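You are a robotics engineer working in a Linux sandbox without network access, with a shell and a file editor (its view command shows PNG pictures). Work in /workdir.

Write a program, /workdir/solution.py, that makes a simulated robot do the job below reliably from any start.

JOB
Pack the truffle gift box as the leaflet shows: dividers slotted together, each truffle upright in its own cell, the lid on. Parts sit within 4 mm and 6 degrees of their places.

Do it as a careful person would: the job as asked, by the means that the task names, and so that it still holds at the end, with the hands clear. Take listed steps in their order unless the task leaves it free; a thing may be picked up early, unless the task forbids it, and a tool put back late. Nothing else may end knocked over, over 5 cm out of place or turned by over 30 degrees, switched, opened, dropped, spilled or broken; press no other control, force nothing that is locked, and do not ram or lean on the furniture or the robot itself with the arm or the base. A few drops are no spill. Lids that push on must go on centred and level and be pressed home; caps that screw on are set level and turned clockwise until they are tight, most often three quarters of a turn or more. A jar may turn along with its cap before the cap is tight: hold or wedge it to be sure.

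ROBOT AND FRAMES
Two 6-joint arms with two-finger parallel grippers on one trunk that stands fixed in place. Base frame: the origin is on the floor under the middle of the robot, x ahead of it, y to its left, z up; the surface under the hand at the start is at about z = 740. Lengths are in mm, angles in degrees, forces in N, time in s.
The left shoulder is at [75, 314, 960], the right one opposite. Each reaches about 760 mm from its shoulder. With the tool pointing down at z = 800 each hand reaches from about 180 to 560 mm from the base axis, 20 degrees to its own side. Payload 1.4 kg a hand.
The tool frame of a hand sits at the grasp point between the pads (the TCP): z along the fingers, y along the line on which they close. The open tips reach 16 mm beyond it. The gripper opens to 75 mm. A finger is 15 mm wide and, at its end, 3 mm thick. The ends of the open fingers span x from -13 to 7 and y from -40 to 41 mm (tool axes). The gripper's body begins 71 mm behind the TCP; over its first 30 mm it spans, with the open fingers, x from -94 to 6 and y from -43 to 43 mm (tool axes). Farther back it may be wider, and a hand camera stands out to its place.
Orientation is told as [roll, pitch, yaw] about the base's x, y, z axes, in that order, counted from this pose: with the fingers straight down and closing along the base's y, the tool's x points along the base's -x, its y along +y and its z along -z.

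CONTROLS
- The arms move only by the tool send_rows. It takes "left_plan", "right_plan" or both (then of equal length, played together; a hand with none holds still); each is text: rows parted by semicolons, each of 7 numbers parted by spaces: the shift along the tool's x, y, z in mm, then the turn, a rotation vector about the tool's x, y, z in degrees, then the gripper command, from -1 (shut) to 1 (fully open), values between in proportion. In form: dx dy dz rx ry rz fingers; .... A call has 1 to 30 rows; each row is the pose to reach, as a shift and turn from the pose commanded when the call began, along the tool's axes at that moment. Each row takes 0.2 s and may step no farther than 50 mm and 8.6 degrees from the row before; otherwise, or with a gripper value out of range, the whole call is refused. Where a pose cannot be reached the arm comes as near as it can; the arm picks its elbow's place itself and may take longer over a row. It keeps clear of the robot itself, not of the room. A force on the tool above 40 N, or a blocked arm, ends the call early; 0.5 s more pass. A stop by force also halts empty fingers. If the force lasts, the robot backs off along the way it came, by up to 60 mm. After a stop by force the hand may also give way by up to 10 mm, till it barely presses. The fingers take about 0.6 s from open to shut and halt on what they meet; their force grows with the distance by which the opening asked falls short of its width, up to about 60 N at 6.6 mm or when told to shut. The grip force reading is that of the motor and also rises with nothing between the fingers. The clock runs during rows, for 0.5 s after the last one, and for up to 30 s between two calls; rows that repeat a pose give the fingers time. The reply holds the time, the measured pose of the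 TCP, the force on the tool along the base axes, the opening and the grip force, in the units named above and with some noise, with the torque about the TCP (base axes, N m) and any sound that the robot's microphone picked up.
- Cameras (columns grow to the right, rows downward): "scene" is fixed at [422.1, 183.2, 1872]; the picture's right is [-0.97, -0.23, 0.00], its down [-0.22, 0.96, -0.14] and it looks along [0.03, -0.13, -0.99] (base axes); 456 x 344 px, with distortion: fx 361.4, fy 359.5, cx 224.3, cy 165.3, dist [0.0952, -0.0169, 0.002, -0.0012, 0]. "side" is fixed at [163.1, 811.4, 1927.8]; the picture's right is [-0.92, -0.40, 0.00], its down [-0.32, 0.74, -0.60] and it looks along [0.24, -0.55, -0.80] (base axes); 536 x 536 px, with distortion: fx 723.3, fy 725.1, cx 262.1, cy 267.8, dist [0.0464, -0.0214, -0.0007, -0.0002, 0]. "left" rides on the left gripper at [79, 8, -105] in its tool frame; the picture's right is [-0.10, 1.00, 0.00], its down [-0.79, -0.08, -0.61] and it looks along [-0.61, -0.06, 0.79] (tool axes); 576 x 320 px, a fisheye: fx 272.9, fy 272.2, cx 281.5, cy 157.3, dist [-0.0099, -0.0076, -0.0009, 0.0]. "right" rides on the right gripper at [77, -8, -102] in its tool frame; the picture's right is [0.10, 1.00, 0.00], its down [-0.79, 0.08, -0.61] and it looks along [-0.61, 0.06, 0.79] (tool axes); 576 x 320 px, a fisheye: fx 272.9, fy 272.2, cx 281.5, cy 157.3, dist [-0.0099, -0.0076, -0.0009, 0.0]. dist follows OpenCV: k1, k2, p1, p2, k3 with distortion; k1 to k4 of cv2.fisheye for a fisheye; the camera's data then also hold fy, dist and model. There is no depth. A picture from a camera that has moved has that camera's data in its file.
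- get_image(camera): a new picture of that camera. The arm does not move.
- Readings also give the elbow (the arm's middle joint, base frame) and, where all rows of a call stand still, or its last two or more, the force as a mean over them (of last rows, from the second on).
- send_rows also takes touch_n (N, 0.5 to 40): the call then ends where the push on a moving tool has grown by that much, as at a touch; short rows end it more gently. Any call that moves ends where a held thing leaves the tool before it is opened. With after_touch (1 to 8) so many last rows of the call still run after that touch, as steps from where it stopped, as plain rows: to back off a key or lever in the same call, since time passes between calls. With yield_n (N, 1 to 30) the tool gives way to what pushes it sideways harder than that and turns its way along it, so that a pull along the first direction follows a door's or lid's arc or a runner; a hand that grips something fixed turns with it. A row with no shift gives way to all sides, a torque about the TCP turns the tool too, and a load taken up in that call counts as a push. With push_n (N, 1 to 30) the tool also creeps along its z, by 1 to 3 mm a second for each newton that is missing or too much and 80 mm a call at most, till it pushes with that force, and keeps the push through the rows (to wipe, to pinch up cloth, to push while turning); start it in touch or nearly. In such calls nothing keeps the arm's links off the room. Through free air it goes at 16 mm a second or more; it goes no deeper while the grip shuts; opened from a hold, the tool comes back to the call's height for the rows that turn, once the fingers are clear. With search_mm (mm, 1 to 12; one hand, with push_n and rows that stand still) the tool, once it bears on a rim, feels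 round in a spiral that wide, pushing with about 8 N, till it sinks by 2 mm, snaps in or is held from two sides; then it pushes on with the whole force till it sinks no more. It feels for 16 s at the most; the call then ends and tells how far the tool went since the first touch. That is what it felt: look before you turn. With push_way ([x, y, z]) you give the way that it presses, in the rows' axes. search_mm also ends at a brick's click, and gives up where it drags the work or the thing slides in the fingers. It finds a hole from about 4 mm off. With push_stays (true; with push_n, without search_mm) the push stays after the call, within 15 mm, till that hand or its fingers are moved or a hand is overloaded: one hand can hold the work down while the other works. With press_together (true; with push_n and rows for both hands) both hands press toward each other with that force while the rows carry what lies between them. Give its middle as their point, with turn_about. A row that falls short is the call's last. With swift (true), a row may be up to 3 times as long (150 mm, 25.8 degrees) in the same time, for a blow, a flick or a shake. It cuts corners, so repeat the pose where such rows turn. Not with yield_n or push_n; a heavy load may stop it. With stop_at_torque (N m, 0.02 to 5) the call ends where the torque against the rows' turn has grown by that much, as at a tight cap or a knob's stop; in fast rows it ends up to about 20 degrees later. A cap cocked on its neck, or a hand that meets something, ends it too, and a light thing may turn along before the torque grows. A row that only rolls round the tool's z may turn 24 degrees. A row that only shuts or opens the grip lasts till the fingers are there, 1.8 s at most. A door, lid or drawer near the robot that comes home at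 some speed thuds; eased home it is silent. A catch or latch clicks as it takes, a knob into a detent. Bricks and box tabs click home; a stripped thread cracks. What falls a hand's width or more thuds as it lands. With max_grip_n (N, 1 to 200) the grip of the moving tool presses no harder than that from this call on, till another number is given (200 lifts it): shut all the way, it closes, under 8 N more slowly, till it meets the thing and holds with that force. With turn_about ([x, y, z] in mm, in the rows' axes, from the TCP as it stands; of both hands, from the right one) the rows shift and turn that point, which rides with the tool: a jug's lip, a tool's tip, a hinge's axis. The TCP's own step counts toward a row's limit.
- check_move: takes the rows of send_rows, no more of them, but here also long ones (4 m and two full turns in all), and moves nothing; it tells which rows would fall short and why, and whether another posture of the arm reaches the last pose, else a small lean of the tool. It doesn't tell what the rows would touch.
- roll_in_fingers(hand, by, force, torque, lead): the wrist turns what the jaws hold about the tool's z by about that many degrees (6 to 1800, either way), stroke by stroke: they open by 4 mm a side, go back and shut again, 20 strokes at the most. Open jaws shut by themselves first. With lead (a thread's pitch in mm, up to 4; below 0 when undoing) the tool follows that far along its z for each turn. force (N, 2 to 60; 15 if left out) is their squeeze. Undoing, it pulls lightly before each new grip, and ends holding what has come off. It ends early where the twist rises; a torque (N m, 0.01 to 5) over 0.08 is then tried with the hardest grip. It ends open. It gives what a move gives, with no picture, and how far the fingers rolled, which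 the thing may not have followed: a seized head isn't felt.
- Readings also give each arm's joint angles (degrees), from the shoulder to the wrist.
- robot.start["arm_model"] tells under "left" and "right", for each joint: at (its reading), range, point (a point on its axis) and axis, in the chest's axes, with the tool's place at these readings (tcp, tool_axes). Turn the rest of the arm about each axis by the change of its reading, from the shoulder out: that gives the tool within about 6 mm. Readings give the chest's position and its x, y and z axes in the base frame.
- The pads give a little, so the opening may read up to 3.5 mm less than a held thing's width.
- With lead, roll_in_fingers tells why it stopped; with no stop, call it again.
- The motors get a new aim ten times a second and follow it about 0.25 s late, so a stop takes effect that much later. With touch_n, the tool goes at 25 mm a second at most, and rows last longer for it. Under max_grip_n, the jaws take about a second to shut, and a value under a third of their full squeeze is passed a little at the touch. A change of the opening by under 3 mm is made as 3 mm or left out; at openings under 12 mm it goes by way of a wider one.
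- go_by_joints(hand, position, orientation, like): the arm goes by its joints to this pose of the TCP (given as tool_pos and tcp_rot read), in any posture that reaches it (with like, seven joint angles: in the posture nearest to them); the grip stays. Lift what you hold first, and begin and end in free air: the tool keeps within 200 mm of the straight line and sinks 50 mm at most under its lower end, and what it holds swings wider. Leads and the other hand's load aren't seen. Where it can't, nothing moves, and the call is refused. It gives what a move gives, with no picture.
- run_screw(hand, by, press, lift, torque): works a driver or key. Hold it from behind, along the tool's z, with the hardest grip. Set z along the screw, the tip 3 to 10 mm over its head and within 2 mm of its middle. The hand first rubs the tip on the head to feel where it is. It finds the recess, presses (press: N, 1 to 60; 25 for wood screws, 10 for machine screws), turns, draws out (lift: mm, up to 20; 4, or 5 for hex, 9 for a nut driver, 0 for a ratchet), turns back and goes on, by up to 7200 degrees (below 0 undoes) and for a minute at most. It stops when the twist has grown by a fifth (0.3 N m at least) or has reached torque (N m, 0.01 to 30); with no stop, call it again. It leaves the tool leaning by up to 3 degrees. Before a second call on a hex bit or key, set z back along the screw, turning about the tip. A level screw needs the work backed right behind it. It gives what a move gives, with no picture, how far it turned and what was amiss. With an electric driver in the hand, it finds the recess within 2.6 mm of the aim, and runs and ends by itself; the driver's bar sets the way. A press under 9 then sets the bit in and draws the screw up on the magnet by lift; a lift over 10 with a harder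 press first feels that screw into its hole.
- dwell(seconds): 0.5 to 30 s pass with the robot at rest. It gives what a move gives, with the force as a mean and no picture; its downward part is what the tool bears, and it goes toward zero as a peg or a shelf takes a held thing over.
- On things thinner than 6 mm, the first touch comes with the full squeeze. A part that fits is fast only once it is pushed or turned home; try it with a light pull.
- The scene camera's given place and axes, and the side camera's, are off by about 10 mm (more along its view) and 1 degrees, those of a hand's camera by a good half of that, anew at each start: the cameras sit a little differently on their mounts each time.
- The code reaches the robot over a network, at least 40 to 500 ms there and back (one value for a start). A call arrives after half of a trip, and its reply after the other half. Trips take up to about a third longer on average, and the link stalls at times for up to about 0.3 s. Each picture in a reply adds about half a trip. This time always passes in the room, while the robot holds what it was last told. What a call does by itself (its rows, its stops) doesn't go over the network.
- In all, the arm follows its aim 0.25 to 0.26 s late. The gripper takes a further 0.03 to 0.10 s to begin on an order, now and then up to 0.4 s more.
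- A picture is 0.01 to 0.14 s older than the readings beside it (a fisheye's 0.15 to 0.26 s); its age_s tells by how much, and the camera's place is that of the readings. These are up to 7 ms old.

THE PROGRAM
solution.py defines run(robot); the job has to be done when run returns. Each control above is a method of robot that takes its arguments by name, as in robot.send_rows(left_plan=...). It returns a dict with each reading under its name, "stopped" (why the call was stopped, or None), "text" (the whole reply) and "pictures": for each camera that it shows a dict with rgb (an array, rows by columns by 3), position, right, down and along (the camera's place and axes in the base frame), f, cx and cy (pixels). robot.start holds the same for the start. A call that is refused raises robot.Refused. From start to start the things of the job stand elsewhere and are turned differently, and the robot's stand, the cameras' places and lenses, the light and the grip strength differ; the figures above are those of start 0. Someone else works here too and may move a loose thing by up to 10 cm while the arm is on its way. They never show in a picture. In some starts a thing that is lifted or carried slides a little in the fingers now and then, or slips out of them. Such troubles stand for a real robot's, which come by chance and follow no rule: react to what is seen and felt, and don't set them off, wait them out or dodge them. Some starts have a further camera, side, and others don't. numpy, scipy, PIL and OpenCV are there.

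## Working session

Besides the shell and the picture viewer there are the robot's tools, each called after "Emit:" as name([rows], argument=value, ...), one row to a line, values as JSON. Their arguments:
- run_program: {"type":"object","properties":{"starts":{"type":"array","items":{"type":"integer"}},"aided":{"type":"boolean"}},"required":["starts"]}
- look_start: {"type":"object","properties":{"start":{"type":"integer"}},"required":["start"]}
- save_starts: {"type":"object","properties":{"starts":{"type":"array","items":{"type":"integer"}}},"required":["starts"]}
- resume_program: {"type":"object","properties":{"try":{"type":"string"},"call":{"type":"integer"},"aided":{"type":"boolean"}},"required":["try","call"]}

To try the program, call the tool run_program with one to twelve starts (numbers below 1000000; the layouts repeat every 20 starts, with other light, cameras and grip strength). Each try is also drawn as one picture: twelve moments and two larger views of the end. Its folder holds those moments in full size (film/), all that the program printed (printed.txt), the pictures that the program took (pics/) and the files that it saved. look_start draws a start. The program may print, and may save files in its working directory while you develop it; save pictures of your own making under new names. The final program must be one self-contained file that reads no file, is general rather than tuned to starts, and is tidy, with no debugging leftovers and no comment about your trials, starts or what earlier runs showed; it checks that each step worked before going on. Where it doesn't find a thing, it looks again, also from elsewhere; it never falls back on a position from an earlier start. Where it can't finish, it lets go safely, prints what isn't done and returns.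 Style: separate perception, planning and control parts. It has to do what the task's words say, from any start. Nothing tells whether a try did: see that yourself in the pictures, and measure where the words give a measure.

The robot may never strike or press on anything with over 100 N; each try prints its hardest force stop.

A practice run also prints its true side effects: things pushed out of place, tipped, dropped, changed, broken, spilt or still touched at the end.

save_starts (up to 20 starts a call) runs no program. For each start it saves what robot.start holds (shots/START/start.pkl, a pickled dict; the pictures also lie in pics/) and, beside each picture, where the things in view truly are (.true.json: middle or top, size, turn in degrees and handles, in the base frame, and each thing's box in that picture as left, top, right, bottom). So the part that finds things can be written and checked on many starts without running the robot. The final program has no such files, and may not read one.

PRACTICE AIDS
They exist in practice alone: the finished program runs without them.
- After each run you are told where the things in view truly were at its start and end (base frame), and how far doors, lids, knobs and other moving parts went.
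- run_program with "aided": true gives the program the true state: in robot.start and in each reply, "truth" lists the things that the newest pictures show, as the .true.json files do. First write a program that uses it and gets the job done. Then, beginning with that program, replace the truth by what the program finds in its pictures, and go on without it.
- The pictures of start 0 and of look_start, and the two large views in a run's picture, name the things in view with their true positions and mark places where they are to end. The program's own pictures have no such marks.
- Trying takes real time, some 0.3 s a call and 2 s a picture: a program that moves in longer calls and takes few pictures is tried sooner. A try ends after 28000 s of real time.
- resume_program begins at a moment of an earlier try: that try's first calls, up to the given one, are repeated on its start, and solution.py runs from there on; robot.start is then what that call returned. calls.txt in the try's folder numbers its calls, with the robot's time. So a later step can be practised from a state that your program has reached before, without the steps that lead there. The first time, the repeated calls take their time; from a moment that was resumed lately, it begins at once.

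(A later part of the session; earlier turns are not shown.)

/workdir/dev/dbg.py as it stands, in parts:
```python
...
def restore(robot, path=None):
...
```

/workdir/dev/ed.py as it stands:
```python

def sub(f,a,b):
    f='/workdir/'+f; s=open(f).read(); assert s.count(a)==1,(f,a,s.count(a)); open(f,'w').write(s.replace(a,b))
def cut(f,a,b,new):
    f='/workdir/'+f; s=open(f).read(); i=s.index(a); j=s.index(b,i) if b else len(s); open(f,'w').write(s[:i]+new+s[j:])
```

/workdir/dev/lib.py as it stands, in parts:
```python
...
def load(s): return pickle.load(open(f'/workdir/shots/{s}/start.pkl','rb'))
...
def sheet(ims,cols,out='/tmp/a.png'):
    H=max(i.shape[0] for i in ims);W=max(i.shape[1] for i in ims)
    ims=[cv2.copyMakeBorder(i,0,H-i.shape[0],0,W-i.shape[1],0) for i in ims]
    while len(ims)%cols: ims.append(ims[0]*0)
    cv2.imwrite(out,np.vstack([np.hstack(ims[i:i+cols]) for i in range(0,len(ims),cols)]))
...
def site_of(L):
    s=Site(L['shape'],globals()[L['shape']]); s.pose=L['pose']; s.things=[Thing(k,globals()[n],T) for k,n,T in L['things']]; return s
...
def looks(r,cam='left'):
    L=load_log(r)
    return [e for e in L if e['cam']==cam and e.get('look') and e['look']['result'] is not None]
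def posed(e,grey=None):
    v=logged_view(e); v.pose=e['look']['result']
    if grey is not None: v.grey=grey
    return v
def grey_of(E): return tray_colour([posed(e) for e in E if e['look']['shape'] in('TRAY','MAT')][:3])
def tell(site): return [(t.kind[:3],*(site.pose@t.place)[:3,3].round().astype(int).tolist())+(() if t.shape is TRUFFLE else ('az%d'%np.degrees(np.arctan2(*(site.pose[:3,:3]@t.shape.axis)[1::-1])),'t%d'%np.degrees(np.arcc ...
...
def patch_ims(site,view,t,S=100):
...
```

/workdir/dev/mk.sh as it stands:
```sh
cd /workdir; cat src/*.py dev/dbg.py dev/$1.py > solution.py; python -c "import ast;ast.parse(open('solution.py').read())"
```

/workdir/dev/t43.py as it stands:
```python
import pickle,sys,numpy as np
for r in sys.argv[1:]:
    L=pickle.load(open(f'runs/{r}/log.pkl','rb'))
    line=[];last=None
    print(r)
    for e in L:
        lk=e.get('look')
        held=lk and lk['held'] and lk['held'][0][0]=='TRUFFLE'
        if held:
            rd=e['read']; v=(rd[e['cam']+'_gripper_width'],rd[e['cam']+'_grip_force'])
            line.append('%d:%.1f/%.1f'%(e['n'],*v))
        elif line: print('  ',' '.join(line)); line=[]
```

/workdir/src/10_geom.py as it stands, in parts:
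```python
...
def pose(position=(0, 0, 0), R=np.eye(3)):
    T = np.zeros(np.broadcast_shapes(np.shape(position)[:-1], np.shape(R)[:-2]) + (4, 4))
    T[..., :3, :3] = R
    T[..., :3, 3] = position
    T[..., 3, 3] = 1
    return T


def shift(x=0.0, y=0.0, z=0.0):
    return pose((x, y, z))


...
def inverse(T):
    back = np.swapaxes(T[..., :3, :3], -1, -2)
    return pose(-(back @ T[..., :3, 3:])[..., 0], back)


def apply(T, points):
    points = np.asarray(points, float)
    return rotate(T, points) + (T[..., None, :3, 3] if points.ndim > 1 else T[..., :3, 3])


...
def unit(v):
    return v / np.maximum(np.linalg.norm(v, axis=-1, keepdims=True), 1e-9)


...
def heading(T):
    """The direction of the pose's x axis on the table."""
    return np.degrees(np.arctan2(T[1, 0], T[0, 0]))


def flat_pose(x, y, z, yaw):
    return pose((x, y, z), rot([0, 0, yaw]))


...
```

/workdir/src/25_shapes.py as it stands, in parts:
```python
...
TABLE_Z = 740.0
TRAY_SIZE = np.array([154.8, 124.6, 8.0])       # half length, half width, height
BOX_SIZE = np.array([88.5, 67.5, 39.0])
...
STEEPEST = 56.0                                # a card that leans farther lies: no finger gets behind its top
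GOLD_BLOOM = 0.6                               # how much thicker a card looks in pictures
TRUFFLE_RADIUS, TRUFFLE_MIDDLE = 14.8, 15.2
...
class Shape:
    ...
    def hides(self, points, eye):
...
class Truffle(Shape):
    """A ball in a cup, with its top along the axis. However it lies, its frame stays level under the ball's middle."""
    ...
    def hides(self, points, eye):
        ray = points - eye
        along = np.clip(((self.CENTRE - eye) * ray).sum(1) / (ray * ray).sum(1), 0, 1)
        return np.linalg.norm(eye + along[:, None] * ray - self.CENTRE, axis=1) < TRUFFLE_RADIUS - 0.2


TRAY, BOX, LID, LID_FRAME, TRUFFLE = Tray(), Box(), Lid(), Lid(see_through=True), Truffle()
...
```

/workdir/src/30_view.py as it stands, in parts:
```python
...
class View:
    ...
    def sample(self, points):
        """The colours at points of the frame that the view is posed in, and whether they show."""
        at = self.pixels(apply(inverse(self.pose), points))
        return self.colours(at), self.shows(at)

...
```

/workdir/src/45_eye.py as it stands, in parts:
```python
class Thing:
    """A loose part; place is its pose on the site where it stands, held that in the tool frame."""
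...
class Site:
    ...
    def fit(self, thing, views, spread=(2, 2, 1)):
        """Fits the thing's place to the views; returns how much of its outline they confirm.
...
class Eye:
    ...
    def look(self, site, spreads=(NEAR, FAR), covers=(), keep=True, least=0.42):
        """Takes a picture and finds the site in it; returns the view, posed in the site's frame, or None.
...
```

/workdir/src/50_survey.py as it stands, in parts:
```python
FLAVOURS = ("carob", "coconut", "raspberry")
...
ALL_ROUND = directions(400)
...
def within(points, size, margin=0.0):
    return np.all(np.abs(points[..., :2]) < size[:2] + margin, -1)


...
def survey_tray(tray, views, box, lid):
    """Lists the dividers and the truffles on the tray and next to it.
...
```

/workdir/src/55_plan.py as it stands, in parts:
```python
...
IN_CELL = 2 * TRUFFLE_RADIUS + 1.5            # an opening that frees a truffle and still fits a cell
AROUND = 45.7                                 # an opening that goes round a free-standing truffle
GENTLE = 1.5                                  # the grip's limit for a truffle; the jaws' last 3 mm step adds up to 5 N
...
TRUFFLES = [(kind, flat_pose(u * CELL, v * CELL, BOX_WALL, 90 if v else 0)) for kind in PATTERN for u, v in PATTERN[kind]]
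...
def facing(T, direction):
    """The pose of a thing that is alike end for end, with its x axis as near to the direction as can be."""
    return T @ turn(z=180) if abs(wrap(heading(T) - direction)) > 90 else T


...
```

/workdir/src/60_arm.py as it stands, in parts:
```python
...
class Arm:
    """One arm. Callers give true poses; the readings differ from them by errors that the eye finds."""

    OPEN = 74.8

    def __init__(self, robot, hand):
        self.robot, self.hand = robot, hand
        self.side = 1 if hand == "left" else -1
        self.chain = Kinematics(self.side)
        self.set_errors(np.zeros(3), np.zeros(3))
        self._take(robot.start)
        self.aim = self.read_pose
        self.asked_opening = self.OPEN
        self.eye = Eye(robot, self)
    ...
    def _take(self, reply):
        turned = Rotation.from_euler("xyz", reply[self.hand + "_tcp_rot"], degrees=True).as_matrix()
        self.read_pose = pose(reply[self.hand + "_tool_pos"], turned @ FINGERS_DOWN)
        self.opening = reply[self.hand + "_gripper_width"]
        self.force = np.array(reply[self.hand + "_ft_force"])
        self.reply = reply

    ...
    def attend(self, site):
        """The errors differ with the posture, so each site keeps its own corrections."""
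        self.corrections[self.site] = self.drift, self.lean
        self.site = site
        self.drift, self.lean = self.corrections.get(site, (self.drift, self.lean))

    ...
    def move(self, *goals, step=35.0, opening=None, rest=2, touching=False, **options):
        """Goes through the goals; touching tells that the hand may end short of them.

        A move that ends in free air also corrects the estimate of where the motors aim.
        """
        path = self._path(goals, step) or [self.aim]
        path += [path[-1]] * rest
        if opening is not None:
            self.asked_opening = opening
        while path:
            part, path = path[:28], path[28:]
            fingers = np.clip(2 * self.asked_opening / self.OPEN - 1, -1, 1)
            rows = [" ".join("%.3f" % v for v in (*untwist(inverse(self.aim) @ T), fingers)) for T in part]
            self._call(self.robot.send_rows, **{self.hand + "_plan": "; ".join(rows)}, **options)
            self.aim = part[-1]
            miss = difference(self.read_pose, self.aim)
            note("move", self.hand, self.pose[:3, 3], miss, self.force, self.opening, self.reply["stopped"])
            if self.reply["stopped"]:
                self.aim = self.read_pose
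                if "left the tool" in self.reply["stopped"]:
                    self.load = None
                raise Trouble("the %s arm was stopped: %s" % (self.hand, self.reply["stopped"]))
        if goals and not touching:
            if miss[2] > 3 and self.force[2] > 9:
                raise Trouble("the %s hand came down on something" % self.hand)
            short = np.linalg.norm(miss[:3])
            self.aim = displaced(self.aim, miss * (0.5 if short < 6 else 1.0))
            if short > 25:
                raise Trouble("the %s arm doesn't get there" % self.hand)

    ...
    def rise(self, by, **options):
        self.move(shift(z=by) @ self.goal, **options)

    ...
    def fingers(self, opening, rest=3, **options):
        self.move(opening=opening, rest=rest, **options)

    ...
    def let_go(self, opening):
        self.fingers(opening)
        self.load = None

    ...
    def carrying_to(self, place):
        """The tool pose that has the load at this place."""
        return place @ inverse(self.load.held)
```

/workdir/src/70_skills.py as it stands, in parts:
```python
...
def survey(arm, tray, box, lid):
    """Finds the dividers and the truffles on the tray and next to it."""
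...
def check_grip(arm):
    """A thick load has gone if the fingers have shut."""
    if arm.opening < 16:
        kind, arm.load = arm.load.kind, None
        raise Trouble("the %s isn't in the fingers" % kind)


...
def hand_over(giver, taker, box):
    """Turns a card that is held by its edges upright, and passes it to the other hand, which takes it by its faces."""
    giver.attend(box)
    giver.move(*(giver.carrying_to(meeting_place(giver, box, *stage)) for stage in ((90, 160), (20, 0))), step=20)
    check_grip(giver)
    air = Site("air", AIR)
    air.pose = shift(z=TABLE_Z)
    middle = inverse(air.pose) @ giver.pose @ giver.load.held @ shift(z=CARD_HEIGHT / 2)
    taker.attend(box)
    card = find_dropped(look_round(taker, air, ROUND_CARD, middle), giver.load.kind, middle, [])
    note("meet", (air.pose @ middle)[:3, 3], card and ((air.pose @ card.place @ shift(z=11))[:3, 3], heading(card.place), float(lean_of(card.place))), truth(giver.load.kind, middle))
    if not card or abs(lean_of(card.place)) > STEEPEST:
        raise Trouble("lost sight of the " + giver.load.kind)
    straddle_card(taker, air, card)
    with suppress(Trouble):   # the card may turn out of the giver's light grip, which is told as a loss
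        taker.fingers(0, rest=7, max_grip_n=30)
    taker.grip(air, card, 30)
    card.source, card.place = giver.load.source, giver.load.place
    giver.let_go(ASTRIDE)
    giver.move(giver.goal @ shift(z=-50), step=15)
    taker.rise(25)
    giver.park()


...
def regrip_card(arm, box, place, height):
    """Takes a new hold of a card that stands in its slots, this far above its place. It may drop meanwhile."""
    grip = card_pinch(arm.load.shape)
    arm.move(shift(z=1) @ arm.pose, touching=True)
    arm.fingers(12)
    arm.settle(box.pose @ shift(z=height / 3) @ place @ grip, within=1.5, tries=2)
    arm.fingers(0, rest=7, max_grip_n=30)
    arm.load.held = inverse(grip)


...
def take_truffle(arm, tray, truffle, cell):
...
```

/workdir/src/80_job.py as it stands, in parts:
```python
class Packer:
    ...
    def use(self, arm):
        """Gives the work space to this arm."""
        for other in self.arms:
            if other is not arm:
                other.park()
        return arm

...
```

```bash
cd /workdir && python dev/t43.py 067_start6020 068_start6033 069_start6035 | cut -c1-70; grep -n -E "move" runs/069_start6035/notes.txt | awk '{print}' | sed -n 1,75p | cut -c1-150 | awk '{printf "%s ", $2; for(i=NF-4;i<=NF;i++) printf "%s ", $i; print ""}' | paste - - - | cut -c1-200
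```

```text
067_start6020
   436:28.8/1.1 438:28.8/1.1 441:28.8/1.2 443:28.8/1.0
   458:31.1/6.2 461:31.1/5.4 463:31.1/6.3 465:31.1/6.6 467:31.1/6.1
   482:30.6/4.8 485:30.4/5.3 487:30.4/5.1 489:30.4/5.3
   501:30.6/1.5 504:30.6/2.3 506:30.6/1.5 508:30.6/1.9 510:30.6/2.1
   528:30.4/2.2 531:30.4/2.2 533:30.4/1.7 535:30.4/1.4
   554:28.8/1.0 556:28.8/1.3 558:28.8/0.9 560:28.8/1.0
   575:27.4/3.9 577:27.4/3.7 579:27.4/3.5 581:27.4/3.2 583:27.4/3.7
   599:32.7/1.2 601:32.7/1.1 603:31.7/4.2 605:31.7/3.5
   624:27.4/5.7 626:27.4/6.4 628:27.4/6.3 630:27.4/6.5 632:27.4/6.5
   647:30.8/4.9 650:30.8/4.4 652:30.8/4.8
068_start6033
   385:27.1/5.7 388:27.1/5.7 390:27.1/5.0
   405:31.0/5.9 408:31.0/5.4 410:31.0/5.9
   429:27.1/5.5 431:27.1/5.4 433:27.1/5.6
   446:26.4/5.9 449:26.4/5.4 451:26.4/5.5
   466:30.4/4.1 468:30.4/4.6 470:30.4/4.8 472:30.4/4.8 474:30.4/5.0
   494:27.7/2.4 496:27.7/2.3 498:27.7/2.0
   511:27.4/3.9 513:27.4/5.0 515:27.4/4.6 517:27.4/4.4
   530:27.1/3.6 533:27.1/4.1 535:27.1/3.8 537:27.1/3.3 539:27.1/3.8
   555:28.7/2.4 558:28.7/2.8 560:28.7/3.1
069_start6035
   378:27.4/1.9 381:27.4/1.9 383:27.4/2.0 385:27.4/1.6 387:27.4/2.0
   402:27.4/4.7 405:27.4/4.3 407:27.4/5.0
   420:30.6/4.6 423:30.6/4.4 425:30.6/4.1
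   444:24.5/5.1 447:24.5/5.1 449:24.5/5.4
   462:27.2/3.8 465:27.2/3.7 467:27.2/3.2
   480:28.6/2.0 483:28.6/2.9 485:28.6/3.1
   500:26.9/6.3 503:26.9/6.5 505:26.9/6.3 507:26.9/6.2
   522:27.4/2.9 525:27.4/3.2 527:27.4/2.7 529:27.4/3.0
   542:24.8/3.5 545:24.8/3.7 547:24.8/3.8
   562:27.5/3.5 564:27.5/3.3 566:27.5/3.8 568:27.5/3.0 570:27.5/3.8
258 2.7 0.1 -0.3] 75.00 None 	259 [-3.1 -1.3 -0.5] 74.80 None 	261 3.6 1.5 -0.5] 74.80 None 
263 [-3.8 -0.4 0.7] 74.80 None 	265 0.5 -1. ] 45.70 None 	267 [-1.2 0.8 2.7] 45.70 None 
269 0.3 -0.4 -0.7] 27.50 None 	270 0.4 0.1 -1.8] 27.50 None 	271 1.6 1. ] 27.50 None 
272 [-2.5 0.9 0.8] 27.50 None 	273 [-3.3 0.7 2.1] 40.50 None 	274 0.9 0.2 -1.2] 40.50 None 
275 0.7 0. -1.5] 45.60 None 	277 [-0.2 -0.5 1.3] 45.60 None 	279 [0.8 0.5 0.2] 27.00 None 
280 (left hand): the held thi 	281 -0.2 -2. ] 46.40 None 	282 [-1.5 -1.1 -0.6] 46.40 None 
284 [-0.3 -1.4 1.7] 46.40 None 	286 [-0.5 0.1 2.6] 28.10 None 	287 1.1 -0.5 -2.1] 28.10 None 
288 [-3.1 0.1 0.2] 28.10 None 	289 0.4 1. ] 28.10 None 	290 [-1.8 0.3 1.6] 40.00 None 
291 0.7 -0.6 -2.8] 40.00 None 	292 0.2 -1. ] 46.10 None 	294 [-0.3 -0.2 1.8] 46.10 None 
296 [0.5 0.8 0.1] 27.50 None 	297 0.8 -0.8 -3.2] 27.50 None 	298 -1.9 2. ] 27.50 None 
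299 [-6.6 -1.9 1.9] 27.50 None 	300 [2.6 1.1 0.3] 40.60 None 	301 8.1 1.9 -1.5] 40.60 None 
302 3.3 1.7 -2.7] 45.60 None 	304 [-4.2 -0.7 1.5] 45.60 None 	306 [-0.5 -0.4 1.7] 45.60 None 
308 [-0.3 0.1 1.8] 45.60 None 	310 [-1.2 -0.2 0.9] 27.40 None 	311 0.1 0.1 -2.1] 27.40 None 
312 4.2 -2. ] 27.40 None 	313 [-1.6 -2.7 1.7] 27.40 None 	314 [-3.2 -4.1 1.1] 40.50 None 
315 4.5 4.6 -1.9] 40.50 None 	316 3.7 -0.6 -1.4] 45.40 None 	318 0.1 -0.4 1.4] 45.40 None 
320 [-0.4 -0.2 1.2] 45.40 None 	322 -0.1 1. ] 45.40 None 	324 [-0.1 -1.1 2.5] 27.40 None 
325 2.9 -0.9 -2.9] 27.40 None 	326 9. -0.6 -1.4] 27.40 None 	327 [-7.9 -0.7 -0.3] 27.40 None 
328 4.5 -0.1 -0.5] 40.30 None 	329 6.9 0.9 -1.1] 40.30 None 	330 3.3 0. -1.4] 46.20 None 
331 [-1.2 -0.6 -1.5] 46.20 None 	332 [-5.2 -2.1 0.6] 46.20 None 	334 [-0.7 -0.7 1.7] 46.20 None 
336 -1.3 1. ] 46.20 None 	338 [1.5 1.4 0.4] 27.70 None 	339 0.3 0.3 -1.8] 26.00 None 
340 [-7.9 -1.2 -0.5] 24.10 None 	341 1.1 0. ] 24.10 None 	342 [-9.2 -2.2 -0.1] 40.10 None 
343 2.5 0.8 -0.6] 40.10 None 	344 3.5 0.7 -0.5] 75.00 None 	345 -1.5 0. ] 75.00 None 
347 [-0.2 -0.2 -1.5] 75.00 None 	349 [-1.3 -0.1 -0.8] 75.00 None 	351 -0.8 -1. ] 75.00 None 
353 2.8 0.3 -0.1] 75.00 None 	355 [-3.3 2. -0.7] 75.00 None 	357 0.1 0. ] 75.00 None 
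359 [-1.3 -0.5 0.1] 75.00 None 	361 [-3.3 -0.3 -0.3] 75.00 None 	363 2.9 0.6 -0.3] 75.00 None 
```

```bash
cd /workdir && cat > dev/e24.py <<'E'


def main(robot):
    job = restore(robot); arm, box = job.left, job.box; tray = job.trays[arm]
    job.use(arm); survey(arm, tray, box, job.lid)
    plain = Arm.grip
    def w(): return '%.1f/%.1f' % (arm.opening, arm.reply['left_gripper_force' if 'left_gripper_force' in arm.reply else 'left_grip_force'])
    line = []
    def grip(self, site, thing, force):
        plain(self, site, thing, force); line.append(w())
        self.asked_opening = self.opening - 0.6
    Arm.grip = grip
    for k in range(4):
        for t in [t for t in sorted(tray.truffles, key=tray.distance) if t.shape is TRUFFLE]:
            line.clear()
            try:
                take_truffle(arm, tray, t, TRUFFLES[8][1]); line.append(w())
                arm.move(shift(-40, -60) @ arm.goal); line.append(w())
                arm.move(shift(40, 60) @ arm.goal); line.append(w())
                arm.move(arm.carrying_to(tray.pose @ shift(z=2) @ t.place), step=12, touching=True); line.append(w())
                arm.let_go(AROUND); arm.rise(40, touching=True); tray.things.append(t)
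            except Trouble as e:
                line.append(str(e)[-60:]); arm.load = None; arm.rise(60, touching=True); arm.fingers(AROUND)
            print(t.kind[:3], *line, end=' | ')
        print()
        survey(arm, tray, box, job.lid)
E
sh dev/mk.sh e24
```

```text
(no output)
```

Emit:
resume_program(try="062_start6035", call=257, aided=true)

```text
start 6035: the program ran to its end; ended at 1356 s after 589 calls; force stops 0; side effects: none; picture: runs/070_start6035/film.png
truly, at the start (base frame, mm): gift box middle [576.0, 33.0, 759.0], turned -86.0 degrees; long divider middle [658.0, 350.0, 759.0], turned -90.0 degrees; long divider middle [698.0, 350.0, 759.0], turned -90.0 degrees; short divider middle [448.0, -275.0, 759.0], turned -90.0 degrees; short divider middle [483.0, -275.0, 759.0], turned -90.0 degrees; short divider middle [518.0, -275.0, 759.0], turned -90.0 degrees; carob truffle middle [468.0, 437.0, 763.0], turned -90.0 degrees; carob truffle middle [468.0, 379.0, 763.0], turned -90.0 degrees; carob truffle middle [468.0, 321.0, 763.0], turned -90.0 degrees; carob truffle middle [468.0, 263.0, 763.0], turned -90.0 degrees; coconut truffle middle [528.0, 437.0, 763.0], turned -90.0 degrees; coconut truffle middle [528.0, 379.0, 763.0], turned -90.0 degrees; coconut truffle middle [528.0, 321.0, 763.0], turned -90.0 degrees; coconut truffle middle [528.0, 263.0, 763.0], turned -90.0 degrees; raspberry truffle middle [588.0, 437.0, 763.0], turned -90.0 degrees; raspberry truffle middle [588.0, 379.0, 763.0], turned -90.0 degrees
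truly, at the end (base frame, mm): gift box middle [408.0, 16.0, 759.0], turned -87.0 degrees; long divider middle [429.0, 17.0, 756.0], turned -87.0 degrees; long divider middle [386.0, 16.0, 756.0], turned -87.0 degrees; short divider middle [408.0, 17.0, 756.0], turned -177.0 degrees; short divider middle [410.0, -26.0, 756.0], turned -177.0 degrees; short divider middle [406.0, 58.0, 756.0], turned -178.0 degrees; carob truffle middle [342.0, 444.0, 763.0], turned -91.0 degrees; carob truffle middle [338.0, 383.0, 763.0], turned -91.0 degrees; carob truffle middle [340.0, 327.0, 763.0], turned -93.0 degrees; carob truffle middle [337.0, 268.0, 763.0], turned -86.0 degrees; coconut truffle middle [403.0, 442.0, 763.0], turned -90.0 degrees; coconut truffle middle [402.0, 386.0, 763.0], turned -92.0 degrees; coconut truffle middle [397.0, 325.0, 763.0], turned -92.0 degrees; coconut truffle middle [399.0, 268.0, 763.0], turned -91.0 degrees; raspberry truffle middle [465.0, 437.0, 763.0], turned -88.0 degrees; raspberry truffle middle [461.0, 383.0, 763.0], turned -94.0 degrees
resumed /workdir/runs/062_start6035/cp_18.pkl
car 27.5/4.2 27.5/4.7 27.5/4.3 27.5/3.9 27.5/4.3 | car 27.4/5.2 27.9/2.7 27.9/2.5 27.9/3.0 27.9/2.8 | car 27.4/2.7 27.4/2.9 27.4/3.0 27.4/3.4 27.4/3.2 | car 27.4/4.8 27.4/5.7 27.4/4.9 27.4/5.1 27.4/5.2 | coc 27.4/4.8 27.4/5.1 27.4/5.0 27.4/5.0 27.4/5.4 | coc 27.9/3.1 27.9/3.6 27.9/3.4 27.9/3.3 27.9/3.6 | coc 27.4/2.7 27.4/2.6 27.4/2.9 27.4/2.9 27.4/3.1 | coc 27.2/5.0 27.2/5.0 27.2/5.0 27.2/4.6 27.2/5.5 | ras 27.9/3.9 27.9/3.2 27.9/4.0 27.9/3.6 27.9/3.8 | ras 27.5/3.8 27.5/4.0 27.5/3.7 27.5/4.1 27.5/4.0 | ras 27.2/3.4 27.2/3.6 27.2/3.8 27.2/3.4 27.2/3.8 | ras 27.5/3.0 27.5/2.6 27.5/3.1 27.5/2.6 27.5/3.3 | 
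car 26.4/6.3 26.4/5.3 26.4/5.9 26.4/5.6 26.4/5.8 | car 27.9/2.9 27.9/2.5 27.9/2.9 27.9/3.4 27.9/2.6 | car 27.4/3.4 27.4/3.3 27.4/3.2 27.4/3.1 27.4/3.1 | car 27.4/4.5 27.4/4.9 27.4/4.9 27.4/5.1 27.4/5.5 | coc 27.4/5.0 27.4/4.4 27.4/5.7 27.4/5.2 27.4/5.7 | coc 27.9/3.8 27.9/3.4 27.9/3.4 27.9/3.1 27.9/3.0 | coc 27.4/2.9 27.4/3.2 27.4/2.7 27.4/2.6 27.4/3.1 | coc 27.9/2.3 27.9/2.6 27.9/3.1 27.9/3.0 27.9/2.8 | ras 27.5/4.2 27.5/4.2 27.5/4.4 27.5/4.3 27.5/4.0 | ras 27.4/4.8 27.4/4.6 27.4/5.2 27.4/5.7 27.4/5.3 | ras 27.0/4.1 27.0/3.9 27.0/4.4 27.0/4.6 27.0/4.1 | ras 28.2/1.6 28.2/1.3 28.2/1.7 28.2/1.2 28.2/1.4 | 
car 27.0/6.0 27.2/6.1 27.2/6.0 27.2/6.4 27.2/6.3 | car 27.5/1.4 27.5/2.1 27.5/1.7 27.5/2.2 27.5/2.4 | car 27.0/3.8 27.0/3.4 27.0/4.1 27.0/4.0 27.0/3.8 | car 27.9/4.0 27.9/3.8 27.9/3.7 27.9/3.7 27.9/3.9 | coc 27.5/4.1 27.5/4.1 27.5/4.2 27.5/4.4 27.5/4.3 | coc 27.4/4.8 27.4/4.7 27.4/4.7 27.4/5.1 27.4/4.8 | coc 27.7/2.2 27.7/1.8 27.7/2.0 27.7/2.3 27.7/1.7 | coc 27.4/4.2 27.4/4.0 27.4/4.3 27.4/3.9 27.4/4.1 | ras 27.4/6.3 27.4/5.5 27.4/5.2 27.4/5.6 27.4/5.3 | ras 27.9/3.2 27.9/3.3 27.9/2.7 27.9/3.7 27.9/3.5 | ras 27.4/3.4 27.4/2.4 27.4/3.2 27.4/2.4 27.4/2.9 | ras 27.0/4.0 27.0/3.7 27.0/4.2 27.0/4.1 27.0/4.1 | 
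car 26.9/5.0 26.9/4.6 26.9/5.0 26.9/4.5 26.9/4.9 | car 27.5/3.7 27.4/3.1 27.4/3.9 27.4/3.9 27.4/2.9 | car 27.4/5.0 27.4/5.3 27.4/5.0 27.4/4.5 27.4/5.0 | car 26.9/3.8 26.9/3.3 26.9/3.2 26.9/2.8 26.9/3.2 | coc 27.5/3.7 27.5/4.1 27.5/3.6 27.5/4.2 27.5/3.9 | coc 27.4/5.0 27.4/4.4 27.4/4.4 27.4/5.0 27.4/4.8 | coc 27.7/2.0 27.7/1.8 27.7/1.9 27.7/1.8 27.7/2.0 | coc 27.4/4.4 27.4/4.3 27.4/3.8 27.4/4.6 27.4/4.1 | ras 27.4/5.3 27.4/4.8 27.4/4.7 27.4/5.2 27.4/5.1 | ras 27.9/3.2 27.9/3.3 27.9/3.2 27.9/3.0 27.9/3.5 | ras 27.4/2.9 27.4/2.7 27.4/2.8 27.4/2.8 27.4/3.2 | ras 27.7/2.1 27.7/1.3 27.7/2.4 27.7/2.4 27.7/2.0 |
```

```bash
cd /workdir && python - <<'E'
import sys; sys.path.insert(0,'dev')
from ed import *
sub('src/55_plan.py',"AROUND = 45.7 ","AROUND = 45.9 ")
sub('src/60_arm.py',"""    OPEN = 74.8
""","""    OPEN = 74.8
    least_opening = 0.0
""")
sub('src/60_arm.py',"""        self.force = np.array(reply[self.hand + "_ft_force"])
""","""        self.force, self.grip_force = np.array(reply[self.hand + "_ft_force"]), reply[self.hand + "_grip_force"]
""")
sub('src/60_arm.py',"""            self.asked_opening = opening
        while path:
            part, path = path[:28], path[28:]
            fingers = np.clip(2 * self.asked_opening / self.OPEN - 1, -1, 1)
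""","""            self.asked_opening, self.least_opening = opening, 0.0
        fingers = np.clip(2 * max(self.asked_opening, self.least_opening) / self.OPEN - 1, -1, 1)
        while path:
            part, path = path[:28], path[28:]
""")
sub('src/60_arm.py','''    def grip(self, site, thing, force):
        """Shuts the fingers on a thing of the site."""
        self.fingers(0, rest=7, max_grip_n=force)
''','''    def shut(self, force):
        """A gentle grip is kept at the opening where it halts, since shutting jaws step on whenever their force dips."""
        self.fingers(0, rest=7, max_grip_n=force)
        if force == GENTLE and self.opening > 16:
            self.least_opening = self.opening - 0.6

    def grip(self, site, thing, force):
        """Shuts the fingers on a thing of the site."""
        self.shut(force)
''')
sub('src/70_skills.py','''    """A thick load has gone if the fingers have shut."""
''','''    """A thick load has gone if the fingers shut."""
    if arm.least_opening and arm.grip_force < 0.6:
        arm.shut(GENTLE)
''')
sub('src/70_skills.py',"taker.fingers(0, rest=7, max_grip_n=30)","taker.shut(30)")
sub('src/70_skills.py',"    arm.fingers(0, rest=7, max_grip_n=30)\n","    arm.shut(30)\n")
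E
sed -n 40,100p dev/lib.py; ls runs/067_start6020/pics | head -8; head -5 runs/067_start6020/calls.txt; sed -n 288,293p runs/067_start6020/calls.txt
```

```text
            out[(t['name'],tuple(t['centre']))]=t
    return list(out.values())
def true_part(t):
    n=t['name'];sh=KIND.get(n) or (TRUFFLE if 'truffle' in n else LID if 'lid' in n else None)
    return sh and (sh,flat_pose(*t['centre'][:2],t['foot_top_z'][0],t['yaw']))
def logged_view(e):
    v=View(e['pic']);st=e['state'][e['cam']]
    for hull in hand_hulls(e['read'][e['cam']+'_gripper_width']): v.hide(apply(inverse(st['mount']),hull),3)
    v.pose=st['pose']@st['mount'];return v
def show_fit(fit,sc=1.5):
    ims={}
    for (view,_,_),(at,_),shown,good in zip(fit.sights,fit._outlines(fit.x),fit.shown,fit.matched):
        im=ims.setdefault(id(view.rgb),cv2.resize(view.rgb[...,::-1],None,fx=sc,fy=sc,interpolation=cv2.INTER_CUBIC))
        for u,g in zip(at[shown>0],good[shown>0]):
            x,y=np.rint((u+.5)*sc-.5).astype(int);im[y:y+2,x:x+2]=(0,255,0) if g else (0,0,255)
    return [i[::-1,::-1] for i in ims.values()]
def restore(path,robot=None):
    class U(pickle.Unpickler):
        def persistent_load(s,k): return robot if k=='robot' else {} if k=='reply' else globals()[k]
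    return U(open(path,'rb')).load()[1]
def site_of(L):
    s=Site(L['shape'],globals()[L['shape']]); s.pose=L['pose']; s.things=[Thing(k,globals()[n],T) for k,n,T in L['things']]; return s
class StubArm:
    def __init__(s,e): s.hand=e['cam']; s.pose=e['state'][s.hand]['pose']; s.opening=e['read'][s.hand+'_gripper_width']; s.load=None
    def correct(s,c): s.pose=displaced(s.pose,c)
def stub_eye(e):
    eye=Eye.__new__(Eye); eye.arm=StubArm(e); eye.mount=e['state'][e['cam']]['mount']; eye.picture=lambda:View(e['pic'])
    for sh,T in held_of(e.get('look',{'held':[]})): eye.arm.load=Thing('x',sh,None); eye.arm.load.held=T
    return eye
def held_of(L): return [(globals()[n],T) for n,T in L['held']]
MAT=TRAY
def looks(r,cam='left'):
    L=load_log(r)
    return [e for e in L if e['cam']==cam and e.get('look') and e['look']['result'] is not None]
def posed(e,grey=None):
    v=logged_view(e); v.pose=e['look']['result']
    if grey is not None: v.grey=grey
    return v
def grey_of(E): return tray_colour([posed(e) for e in E if e['look']['shape'] in('TRAY','MAT')][:3])
def tell(site): return [(t.kind[:3],*(site.pose@t.place)[:3,3].round().astype(int).tolist())+(() if t.shape is TRUFFLE else ('az%d'%np.degrees(np.arctan2(*(site.pose[:3,:3]@t.shape.axis)[1::-1])),'t%d'%np.degrees(np.arccos(t.shape.axis[2])))) for t in site.truffles]
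PAL=np.array([(40,70,140),(255,255,255),(180,80,255),(200,0,0),(120,200,120),(60,160,60),(0,220,220)],np.uint8)
def patch_ims(site,view,t,S=100):
    c,eye=apply(t.place,Truffle.CENTRE),view.pose[:3,3]; tw=unit(eye-c); ac=unit(np.cross((0,0,1),tw)); up=np.cross(tw,ac)
    g=np.linspace(-24,24,S); P=c+g[None,:,None]*ac-g[:,None,None]*up
    col,sh=view.sample(P); m=materials(view,P); lab=PAL[m.argmax(-1)]*m.any(-1)[...,None]
    im=np.clip(col[...,::-1]*1.5,0,255).astype(np.uint8).copy(); lab=lab.astype(np.uint8)
    e=t.shape.outline(apply(inverse(t.place),eye)).moved(t.place).points; e=eye+(e-eye)*(np.linalg.norm(eye-c)/((eye-e)@tw))[:,None]
    for p in e:
        x,y=int(round(((p-c)@ac+24)/48*(S-1))),int(round((24-(p-c)@up)/48*(S-1)))
        if 0<=x<S and 0<=y<S: im[y,x]=(0,255,0)
    return [im,lab]

for _k, _s in enumerate(TOPPLED): globals()['TOPPLED_%d' % _k] = _s
class _P: pass

class LazyPic(dict):
    def __missing__(s,k):
        if k!='rgb': raise KeyError(k)
        return cv2.imread(s['path'])[...,::-1].copy()
def load_log(r):
    L=pickle.load(open(f'/workdir/runs/{r}/log.pkl','rb'))
328_right.json
328_right.png
331_left.json
331_left.png
333_left.json
333_left.png
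335_left.json
335_left.png
1 1.1 s go_by_joints
2 2.2 s send_rows
3 4.0 s send_rows
4 4.0 s get_image
5 5.6 s send_rows
288 421.6 s send_rows
289 421.6 s get_image
290 426.2 s send_rows
291 428.6 s send_rows
292 428.6 s get_image
293 431.7 s send_rows
```

```bash
cd /workdir && sed -n 100,130p dev/lib.py; cat > dev/st0.py <<'E'
"""dataset of (site, views, true truffles) groups"""
exec(open('/workdir/dev/lib.py').read())
def groups(r):
    E=looks(r); G=[]; i=0
    while i<len(E):
        e=E[i]; op=e['read']['left_gripper_width']
        if op>70 and e.get('truth') and e['look']['shape'] in('TRAY','BOX') and not e['look']['held']:
            j=i
            while j+1<len(E) and E[j+1]['n']-E[j]['n']<=3 and E[j+1]['look']['shape']==e['look']['shape'] and E[j+1]['read']['left_gripper_width']>70: j+=1
            G.append(E[i:j+1]); i=j+1
        else: i+=1
    return G
if __name__=='__main__':
    for r in sys.argv[1:]:
        print(r,[(g[0]['n'],g[0]['look']['shape'][0],len(g)) for g in groups(r)])
E
python dev/st0.py 067_start6020 068_start6033 069_start6035 062_start6020; ls -d runs/*/log.pkl | cut -d/ -f2 | tr '\n' ' '
```

```text
    L=pickle.load(open(f'/workdir/runs/{r}/log.pkl','rb'))
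    P=sorted(p for p in glob.glob(f'/workdir/runs/{r}/pics/*.png') if not p.split('/')[-1].startswith('000'))
    P.sort(key=lambda p:int(p.split('/')[-1].split('_')[0]))
    for e,p in zip(L,P[-len(L):] if len(P)>=len(L) else [None]*len(L)): e['pic']=LazyPic(e['pic'],path=p)
    return L
067_start6020 [(292, 'T', 3), (398, 'T', 15), (518, 'B', 2), (542, 'B', 2), (612, 'B', 2), (659, 'B', 9)]
068_start6033 [(268, 'T', 3), (355, 'T', 12), (417, 'B', 2), (482, 'B', 2), (567, 'B', 7)]
069_start6035 [(260, 'T', 3), (346, 'T', 12), (432, 'B', 2), (578, 'B', 7)]
062_start6020 [(19, 'B', 1), (30, 'B', 4), (47, 'T', 3), (116, 'B', 2), (120, 'T', 3), (162, 'B', 2), (557, 'T', 1), (562, 'T', 1), (564, 'B', 2), (583, 'B', 2), (590, 'B', 1), (605, 'B', 2), (612, 'B', 1), (617, 'B', 1), (622, 'B', 1), (627, 'B', 2), (634, 'B', 3)]
003_start0 005_start0 006_start11 006_start13 006_start5 006_start8 007_start13 007_start8 008_start13 009_start13 010_start13 011_start13 012_start13 012_start8 013_start13 013_start8 014_start13 015_start13 016_start13 017_start13 017_start8 018_start13 019_start8 020_start8 021_start8 023_start13 025_start110 027_start104 028_start109 029_start110 032_start115 033_start115 034_start108 039_start1004 039_start1009 039_start3000 039_start3004 039_start3013 039_start3102 039_start3109 039_start3110 040_start1004 041_start1004 042_start1004 043_start1004 043_start1009 043_start3001 043_start3002 043_start3003 043_start3005 043_start3006 043_start3109 044_start1004 045_start3002 047_start4006 048_start4006 051_start4006 052_start4006 053_start4000 053_start4010 053_start4011 053_start4012 053_start4013 053_start4014 053_start4015 053_start4016 053_start4017 053_start4018 055_start4000 055_start4001 055_start4002 055_start4003 055_start4004 055_start4005 055_start4006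 055_start4007 055_start4008 055_start4009 055_start4010 055_start4011 056_start4000 056_start4001 056_start4002 056_start4003 056_start4004 056_start4005 056_start4006 056_start4008 056_start4011 056_start4012 056_start4013 056_start4014 057_start4001 057_start4002 057_start4004 057_start4006 057_start4012 057_start4013 058_start4006 058_start4012 058_start4013 058_start4103 058_start4105 058_start4108 058_start4111 058_start4116 058_start4117 058_start4119 059_start4004 059_start4012 059_start4100 059_start4103 059_start4109 059_start4114 059_start4115 062_start6020 062_start6033 062_start6035 067_start6020 068_start6033 069_start6035 070_start6035 
```

```bash
cd /workdir && cat > dev/st1.py <<'E'
"""samples: for each group of views and true truffle, the views, site and upright edge fit -> /tmp/st.pkl (ball samples)"""
__name__='x'; exec(open('/workdir/dev/st0.py').read())
def cases(r):
    E=looks(r); grey=grey_of(E)
    for g in groups(r):
        shape=g[0]['look']['shape']
        subs=[g[i:i+3] for i in range(0,len(g),3)] if shape=='TRAY' else [g] if len(g)==2 else [g[-7:-2],g[-4:-2],g[-2:]] if len(g)>=7 else [g[-2:]] if len(g)>1 else []
        for sub in subs:
            if len(sub)<2: continue
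            views=[posed(e,grey) for e in sub]; site=site_of(sub[-1]['look'])
            truth={(t['name'],tuple(t['centre'])):t for e in sub for t in e['truth'] or [] if 'truffle' in t['name']}.values()
            if shape=='BOX':
                b=[t for t in sub[-1]['truth'] if t['name']=='gift box']
                if not b or any(k=='lid' for k,_,_ in sub[-1]['look']['things']): continue
                site.pose=facing(flat_pose(*b[0]['centre'][:2],TABLE_Z,b[0]['yaw']),heading(site.pose))
            site.things=[t for t in site.things if not isinstance(t.shape,Truffle)]
            ts=[]
            for t in truth:
                p=apply(inverse(site.pose),t['centre']); size=TRAY_SIZE if shape=='TRAY' else BOX_SIZE
                if not within(p,size) or p[2]<0: continue
                th=Thing(t['name'].split()[0],TRUFFLE,pose((*p[:2],8 if shape=='TRAY' else 5))); th.tilt=t['tilt']; ts.append(th)
            site.things+=ts
            yield (r,sub[0]['n'],shape),site,views,ts
def ball(site,views,t):
    out=[]; points=apply(t.place,Truffle.CENTRE)+TRUFFLE_RADIUS*ALL_ROUND
    for v in views:
        eye=v.pose[:3,3]; f=(unit(eye-points)*ALL_ROUND).sum(1); c,s=v.sample(points)
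        out.append((f*s*~site.hides(points,eye,t),c/v.grey))
    return out
if sys.argv[0].endswith('st1.py'):
    D=[]
    for r in sys.argv[2:]:
        for key,site,views,ts in cases(r):
            for t in ts:
                s=site.fit(t,views,(5,5,1)) if key[2]=='TRAY' else site.fit(t,views,(3,3,1))
            for t in ts:
                s=site.fit(t,views)
                D.append(dict(key=key,kind=t.kind,tilt=t.tilt,support=s,ball=ball(site,views,t),ims=[patch_ims(site,v,t,64)[0] for v in views]))
    pickle.dump(D,open(sys.argv[1],'wb')); print(len(D),sum(d['tilt']>40 for d in D))
E
(time python dev/st1.py /tmp/st_a.pkl 067_start6020 068_start6033 069_start6035) 2>&1 | tail -5 &
(time python dev/st1.py /tmp/st_b.pkl 062_start6020 062_start6033 053_start4000 053_start4010 053_start4011 053_start4012 053_start4013 053_start4014 053_start4015 053_start4016 053_start4017 053_start4018 043_start1009 043_start3003 043_start3109) 2>&1 | tail -5; wait
```

```text
TypeError: 'NoneType' object is not subscriptable

real	0m28.756s
user	0m24.278s
sys	0m0.993s
250 115

real	0m51.300s
user	0m48.234s
sys	0m1.104s
```

```bash
cd /workdir && sed -i "s/b=\[t for t in sub\[-1\]\['truth'\] if/b=[t for t in sub[-1]['truth'] or [] if/; s/    for r in sys.argv\[2:\]:/    for r in [r for r in sys.argv[2:] if any(e.get('truth') for e in load_log(r)) and load_log(r)[0]['pic']['path']]:/" dev/st1.py && (python dev/st1.py /tmp/st_b.pkl 062_start6020 062_start6033 053_start4000 053_start4010 053_start4011 053_start4012 053_start4013 053_start4014 053_start4015 053_start4016 053_start4017 053_start4018 043_start1009 043_start3003 043_start3109 2>&1 | tail -5)
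cat > dev/st2.py <<'E'
exec(open('/workdir/dev/lib.py').read())
D=pickle.load(open('/tmp/st_a.pkl','rb'))
ims=[]
for d in [d for d in D if d['tilt']>40][::2][:54]:
    im=np.hstack(d['ims'][:3]+[d['ims'][0]*0]*(3-len(d['ims'][:3]))); im=cv2.resize(im,None,fx=1.5,fy=1.5)
    cv2.putText(im,'%s %d %.2f'%(d['kind'][:3],d['tilt'],d['support']),(2,12),0,.45,(0,255,255)); ims.append(im)
sheet(ims,6)
E
python dev/st2.py
```

```text
122 0
```

View /tmp/a.png

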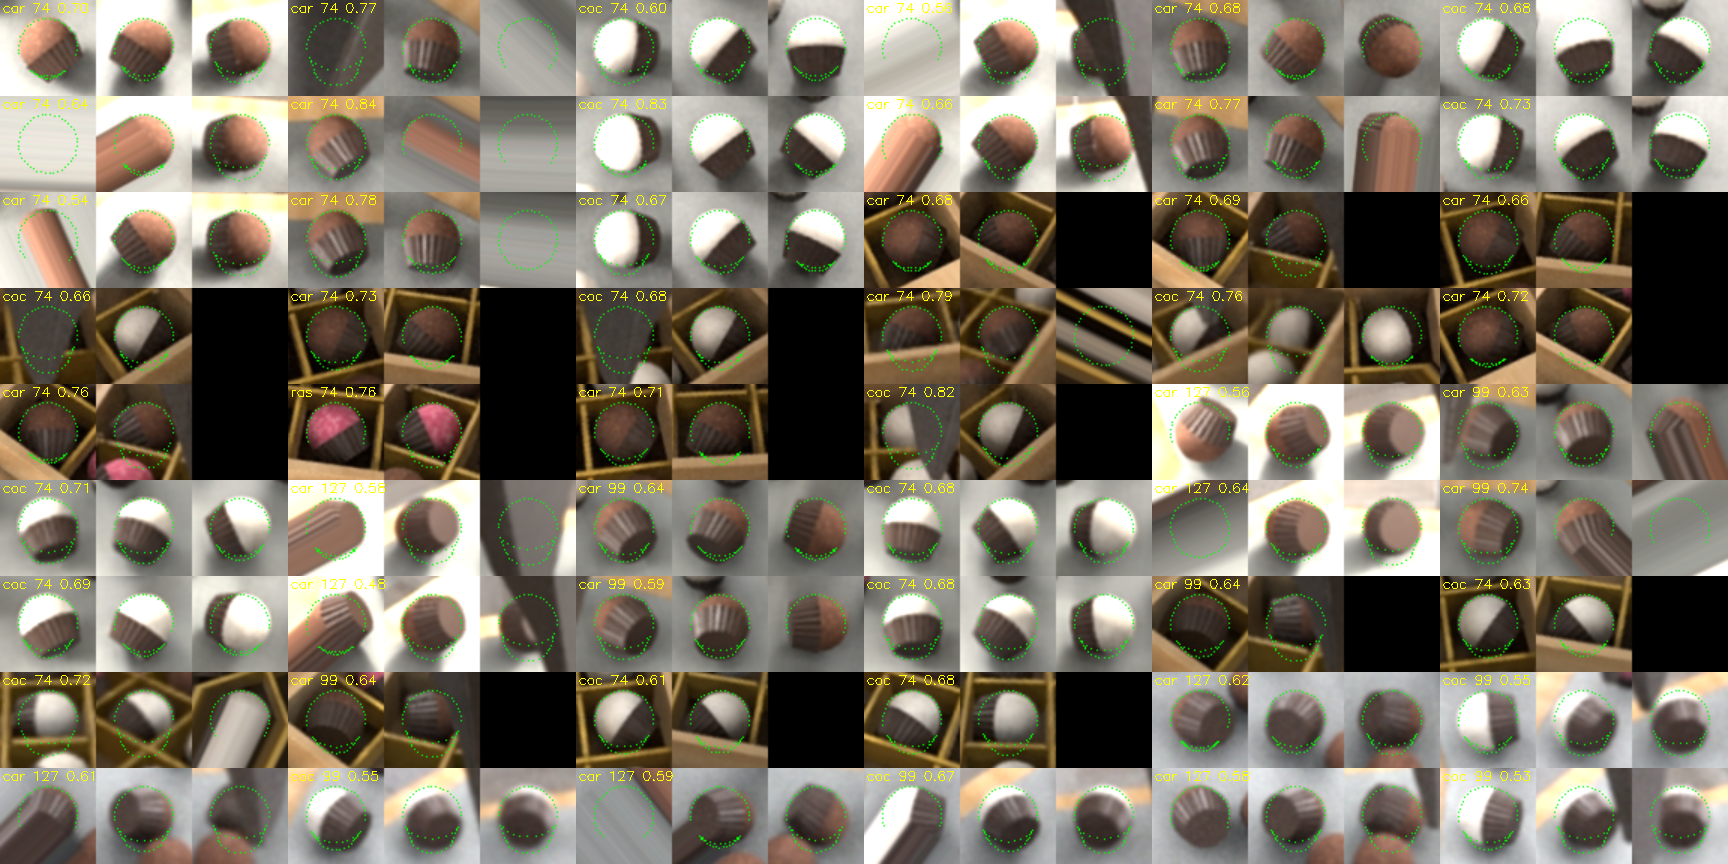

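```bash
cd /workdir && cat > dev/st3.py <<'E'
__name__='x'; exec(open('/workdir/dev/lib.py').read())
class R:
    Refused=Exception
    def get_image(s,camera):
        p=json.load(open(s.f+'.json')); p['rgb']=cv2.imread(s.f+'.png')[...,::-1].copy(); return {'pictures':{camera:p}}
def replay(cp,run,nums,site,opening,spreads=None,hand='left'):
    r=R(); job=restore(cp,r); arm=getattr(job,hand); site=site(job); arm.attend(site); views=[]
    for n,o in zip(nums,opening):
        r.f='/workdir/runs/%s/pics/%03d_%s'%(run,n,hand); arm.opening=o
        views.append(arm.eye.look(site,spreads or [(18,2.5,1.5,.4),(35,6,1.5,.4)]))
    return job,site,views
if sys.argv[0].endswith('st3.py'):
    def note(*a,**k):
        if a[0] in('locate','stance','flavour','peak','align'): print(*a)
    def tray(job): t=job.trays[job.left]; t.things=[]; return t
    job,site,views=replay('runs/062_start6020/cp_10.pkl','061_start6020',(584,586,588),tray,(74.8,)*3)
    survey_tray(site,views,job.box,job.lid); print(tell(site))
E
python dev/st3.py
```

```text
locate left left tray 1.0 [-3.51  2.27 -0.08 -0.36 -0.07  0.08]
locate left left tray 1.0 [-0.06 -1.73 -0.09  0.19 -0.06  0.07]
locate left left tray 1.0 [ 0.12 -0.05 -0.02  0.74  0.03 -0.03]
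peak 0.5875314228255404 [ -4.8 -57.1   8. ]
flavour raspberry 1.0 [ 12.    12.63 140.1   76.69   0.     0.     0.  ]
stance 0.7133757961783439 0.7333333333333333
align 0.9011627906976745 [-0.01 -0.03  0.06  0.04  0.    0.01]
align 0.9379310344827586 [-0.56 -0.02  0.1  -0.01 -0.09 -0.03]
align 0.967032967032967 [ 0.06  0.02  0.03 -0.02  0.03  0.01]
peak 0.5922574157868276 [ -4.8 -54.6   8. ]
flavour raspberry 1.0 [ 10.82  11.76 140.83  78.01   0.     0.     0.  ]
stance 0.7133757961783439 0.74
[('ras', 443, 280, 748)]
```

```bash
cd /workdir && cat > dev/st4.py <<'E'
exec(open('/workdir/dev/lib.py').read())
D=pickle.load(open('/tmp/st_a.pkl','rb'))+pickle.load(open('/tmp/st_b.pkl','rb'))
def feat(c):
    r,g,b=np.log(c+0.03).T; return np.stack([r-g,b-g,g],1)
for site in('TRAY','BOX'):
  for kind in FLAVOURS:
    S=[];C=[];SS=[];CS=[]
    for d in D:
        if d['tilt']>10 or d['kind']!=kind or d['key'][2]!=site or d['support']<.6: continue
        s=np.vstack([feat(c)[(f>.4)&(ALL_ROUND[:,2]>.1)] for f,c in d['ball']]); c=np.vstack([feat(c)[(f>.25)&(ALL_ROUND[:,2]<-.27)] for f,c in d['ball']])
        if len(s)>20: S.append(np.median(s,0)); SS.append(s.std(0))
        if len(s)>20 and len(c)>5: C.append(np.median(s,0)-np.median(c,0)); CS.append(np.median(c,0))
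    print(site,kind,len(S),'sweet',np.mean(S,0),'+-',np.std(S,0),'within',np.median(SS,0),*(('| cup',np.mean(CS,0),np.std(CS,0),'diff',np.mean(C,0),np.std(C,0)) if C else ()))
E
python dev/st4.py
```

```text
TRAY carob 41 sweet [ 0.33 -0.18 -0.64] +- [0.01 0.01 0.18] within [0.04 0.03 0.33] | cup [ 0.17 -0.08 -1.44] [0.03 0.03 0.23] diff [ 0.16 -0.1   0.84] [0.03 0.02 0.13]
TRAY coconut 50 sweet [ 0.05 -0.03  0.29] +- [0.01 0.01 0.13] within [0.02 0.02 0.31] | cup [ 0.13 -0.08 -1.5 ] [0.03 0.02 0.14] diff [-0.08  0.05  1.8 ] [0.03 0.02 0.13]
TRAY raspberry 24 sweet [ 0.6   0.18 -0.37] +- [0.01 0.01 0.11] within [0.1  0.03 0.32] | cup [ 0.27 -0.01 -1.59] [0.04 0.04 0.11] diff [0.34 0.19 1.22] [0.04 0.04 0.09]
BOX carob 46 sweet [ 0.33 -0.19 -1.08] +- [0.04 0.04 0.14] within [0.04 0.11 0.39]
BOX coconut 56 sweet [ 0.07 -0.05 -0.12] +- [0.02 0.03 0.16] within [0.03 0.06 0.38]
BOX raspberry 25 sweet [ 0.61  0.16 -0.76] +- [0.07 0.03 0.13] within [0.08 0.1  0.37]
```

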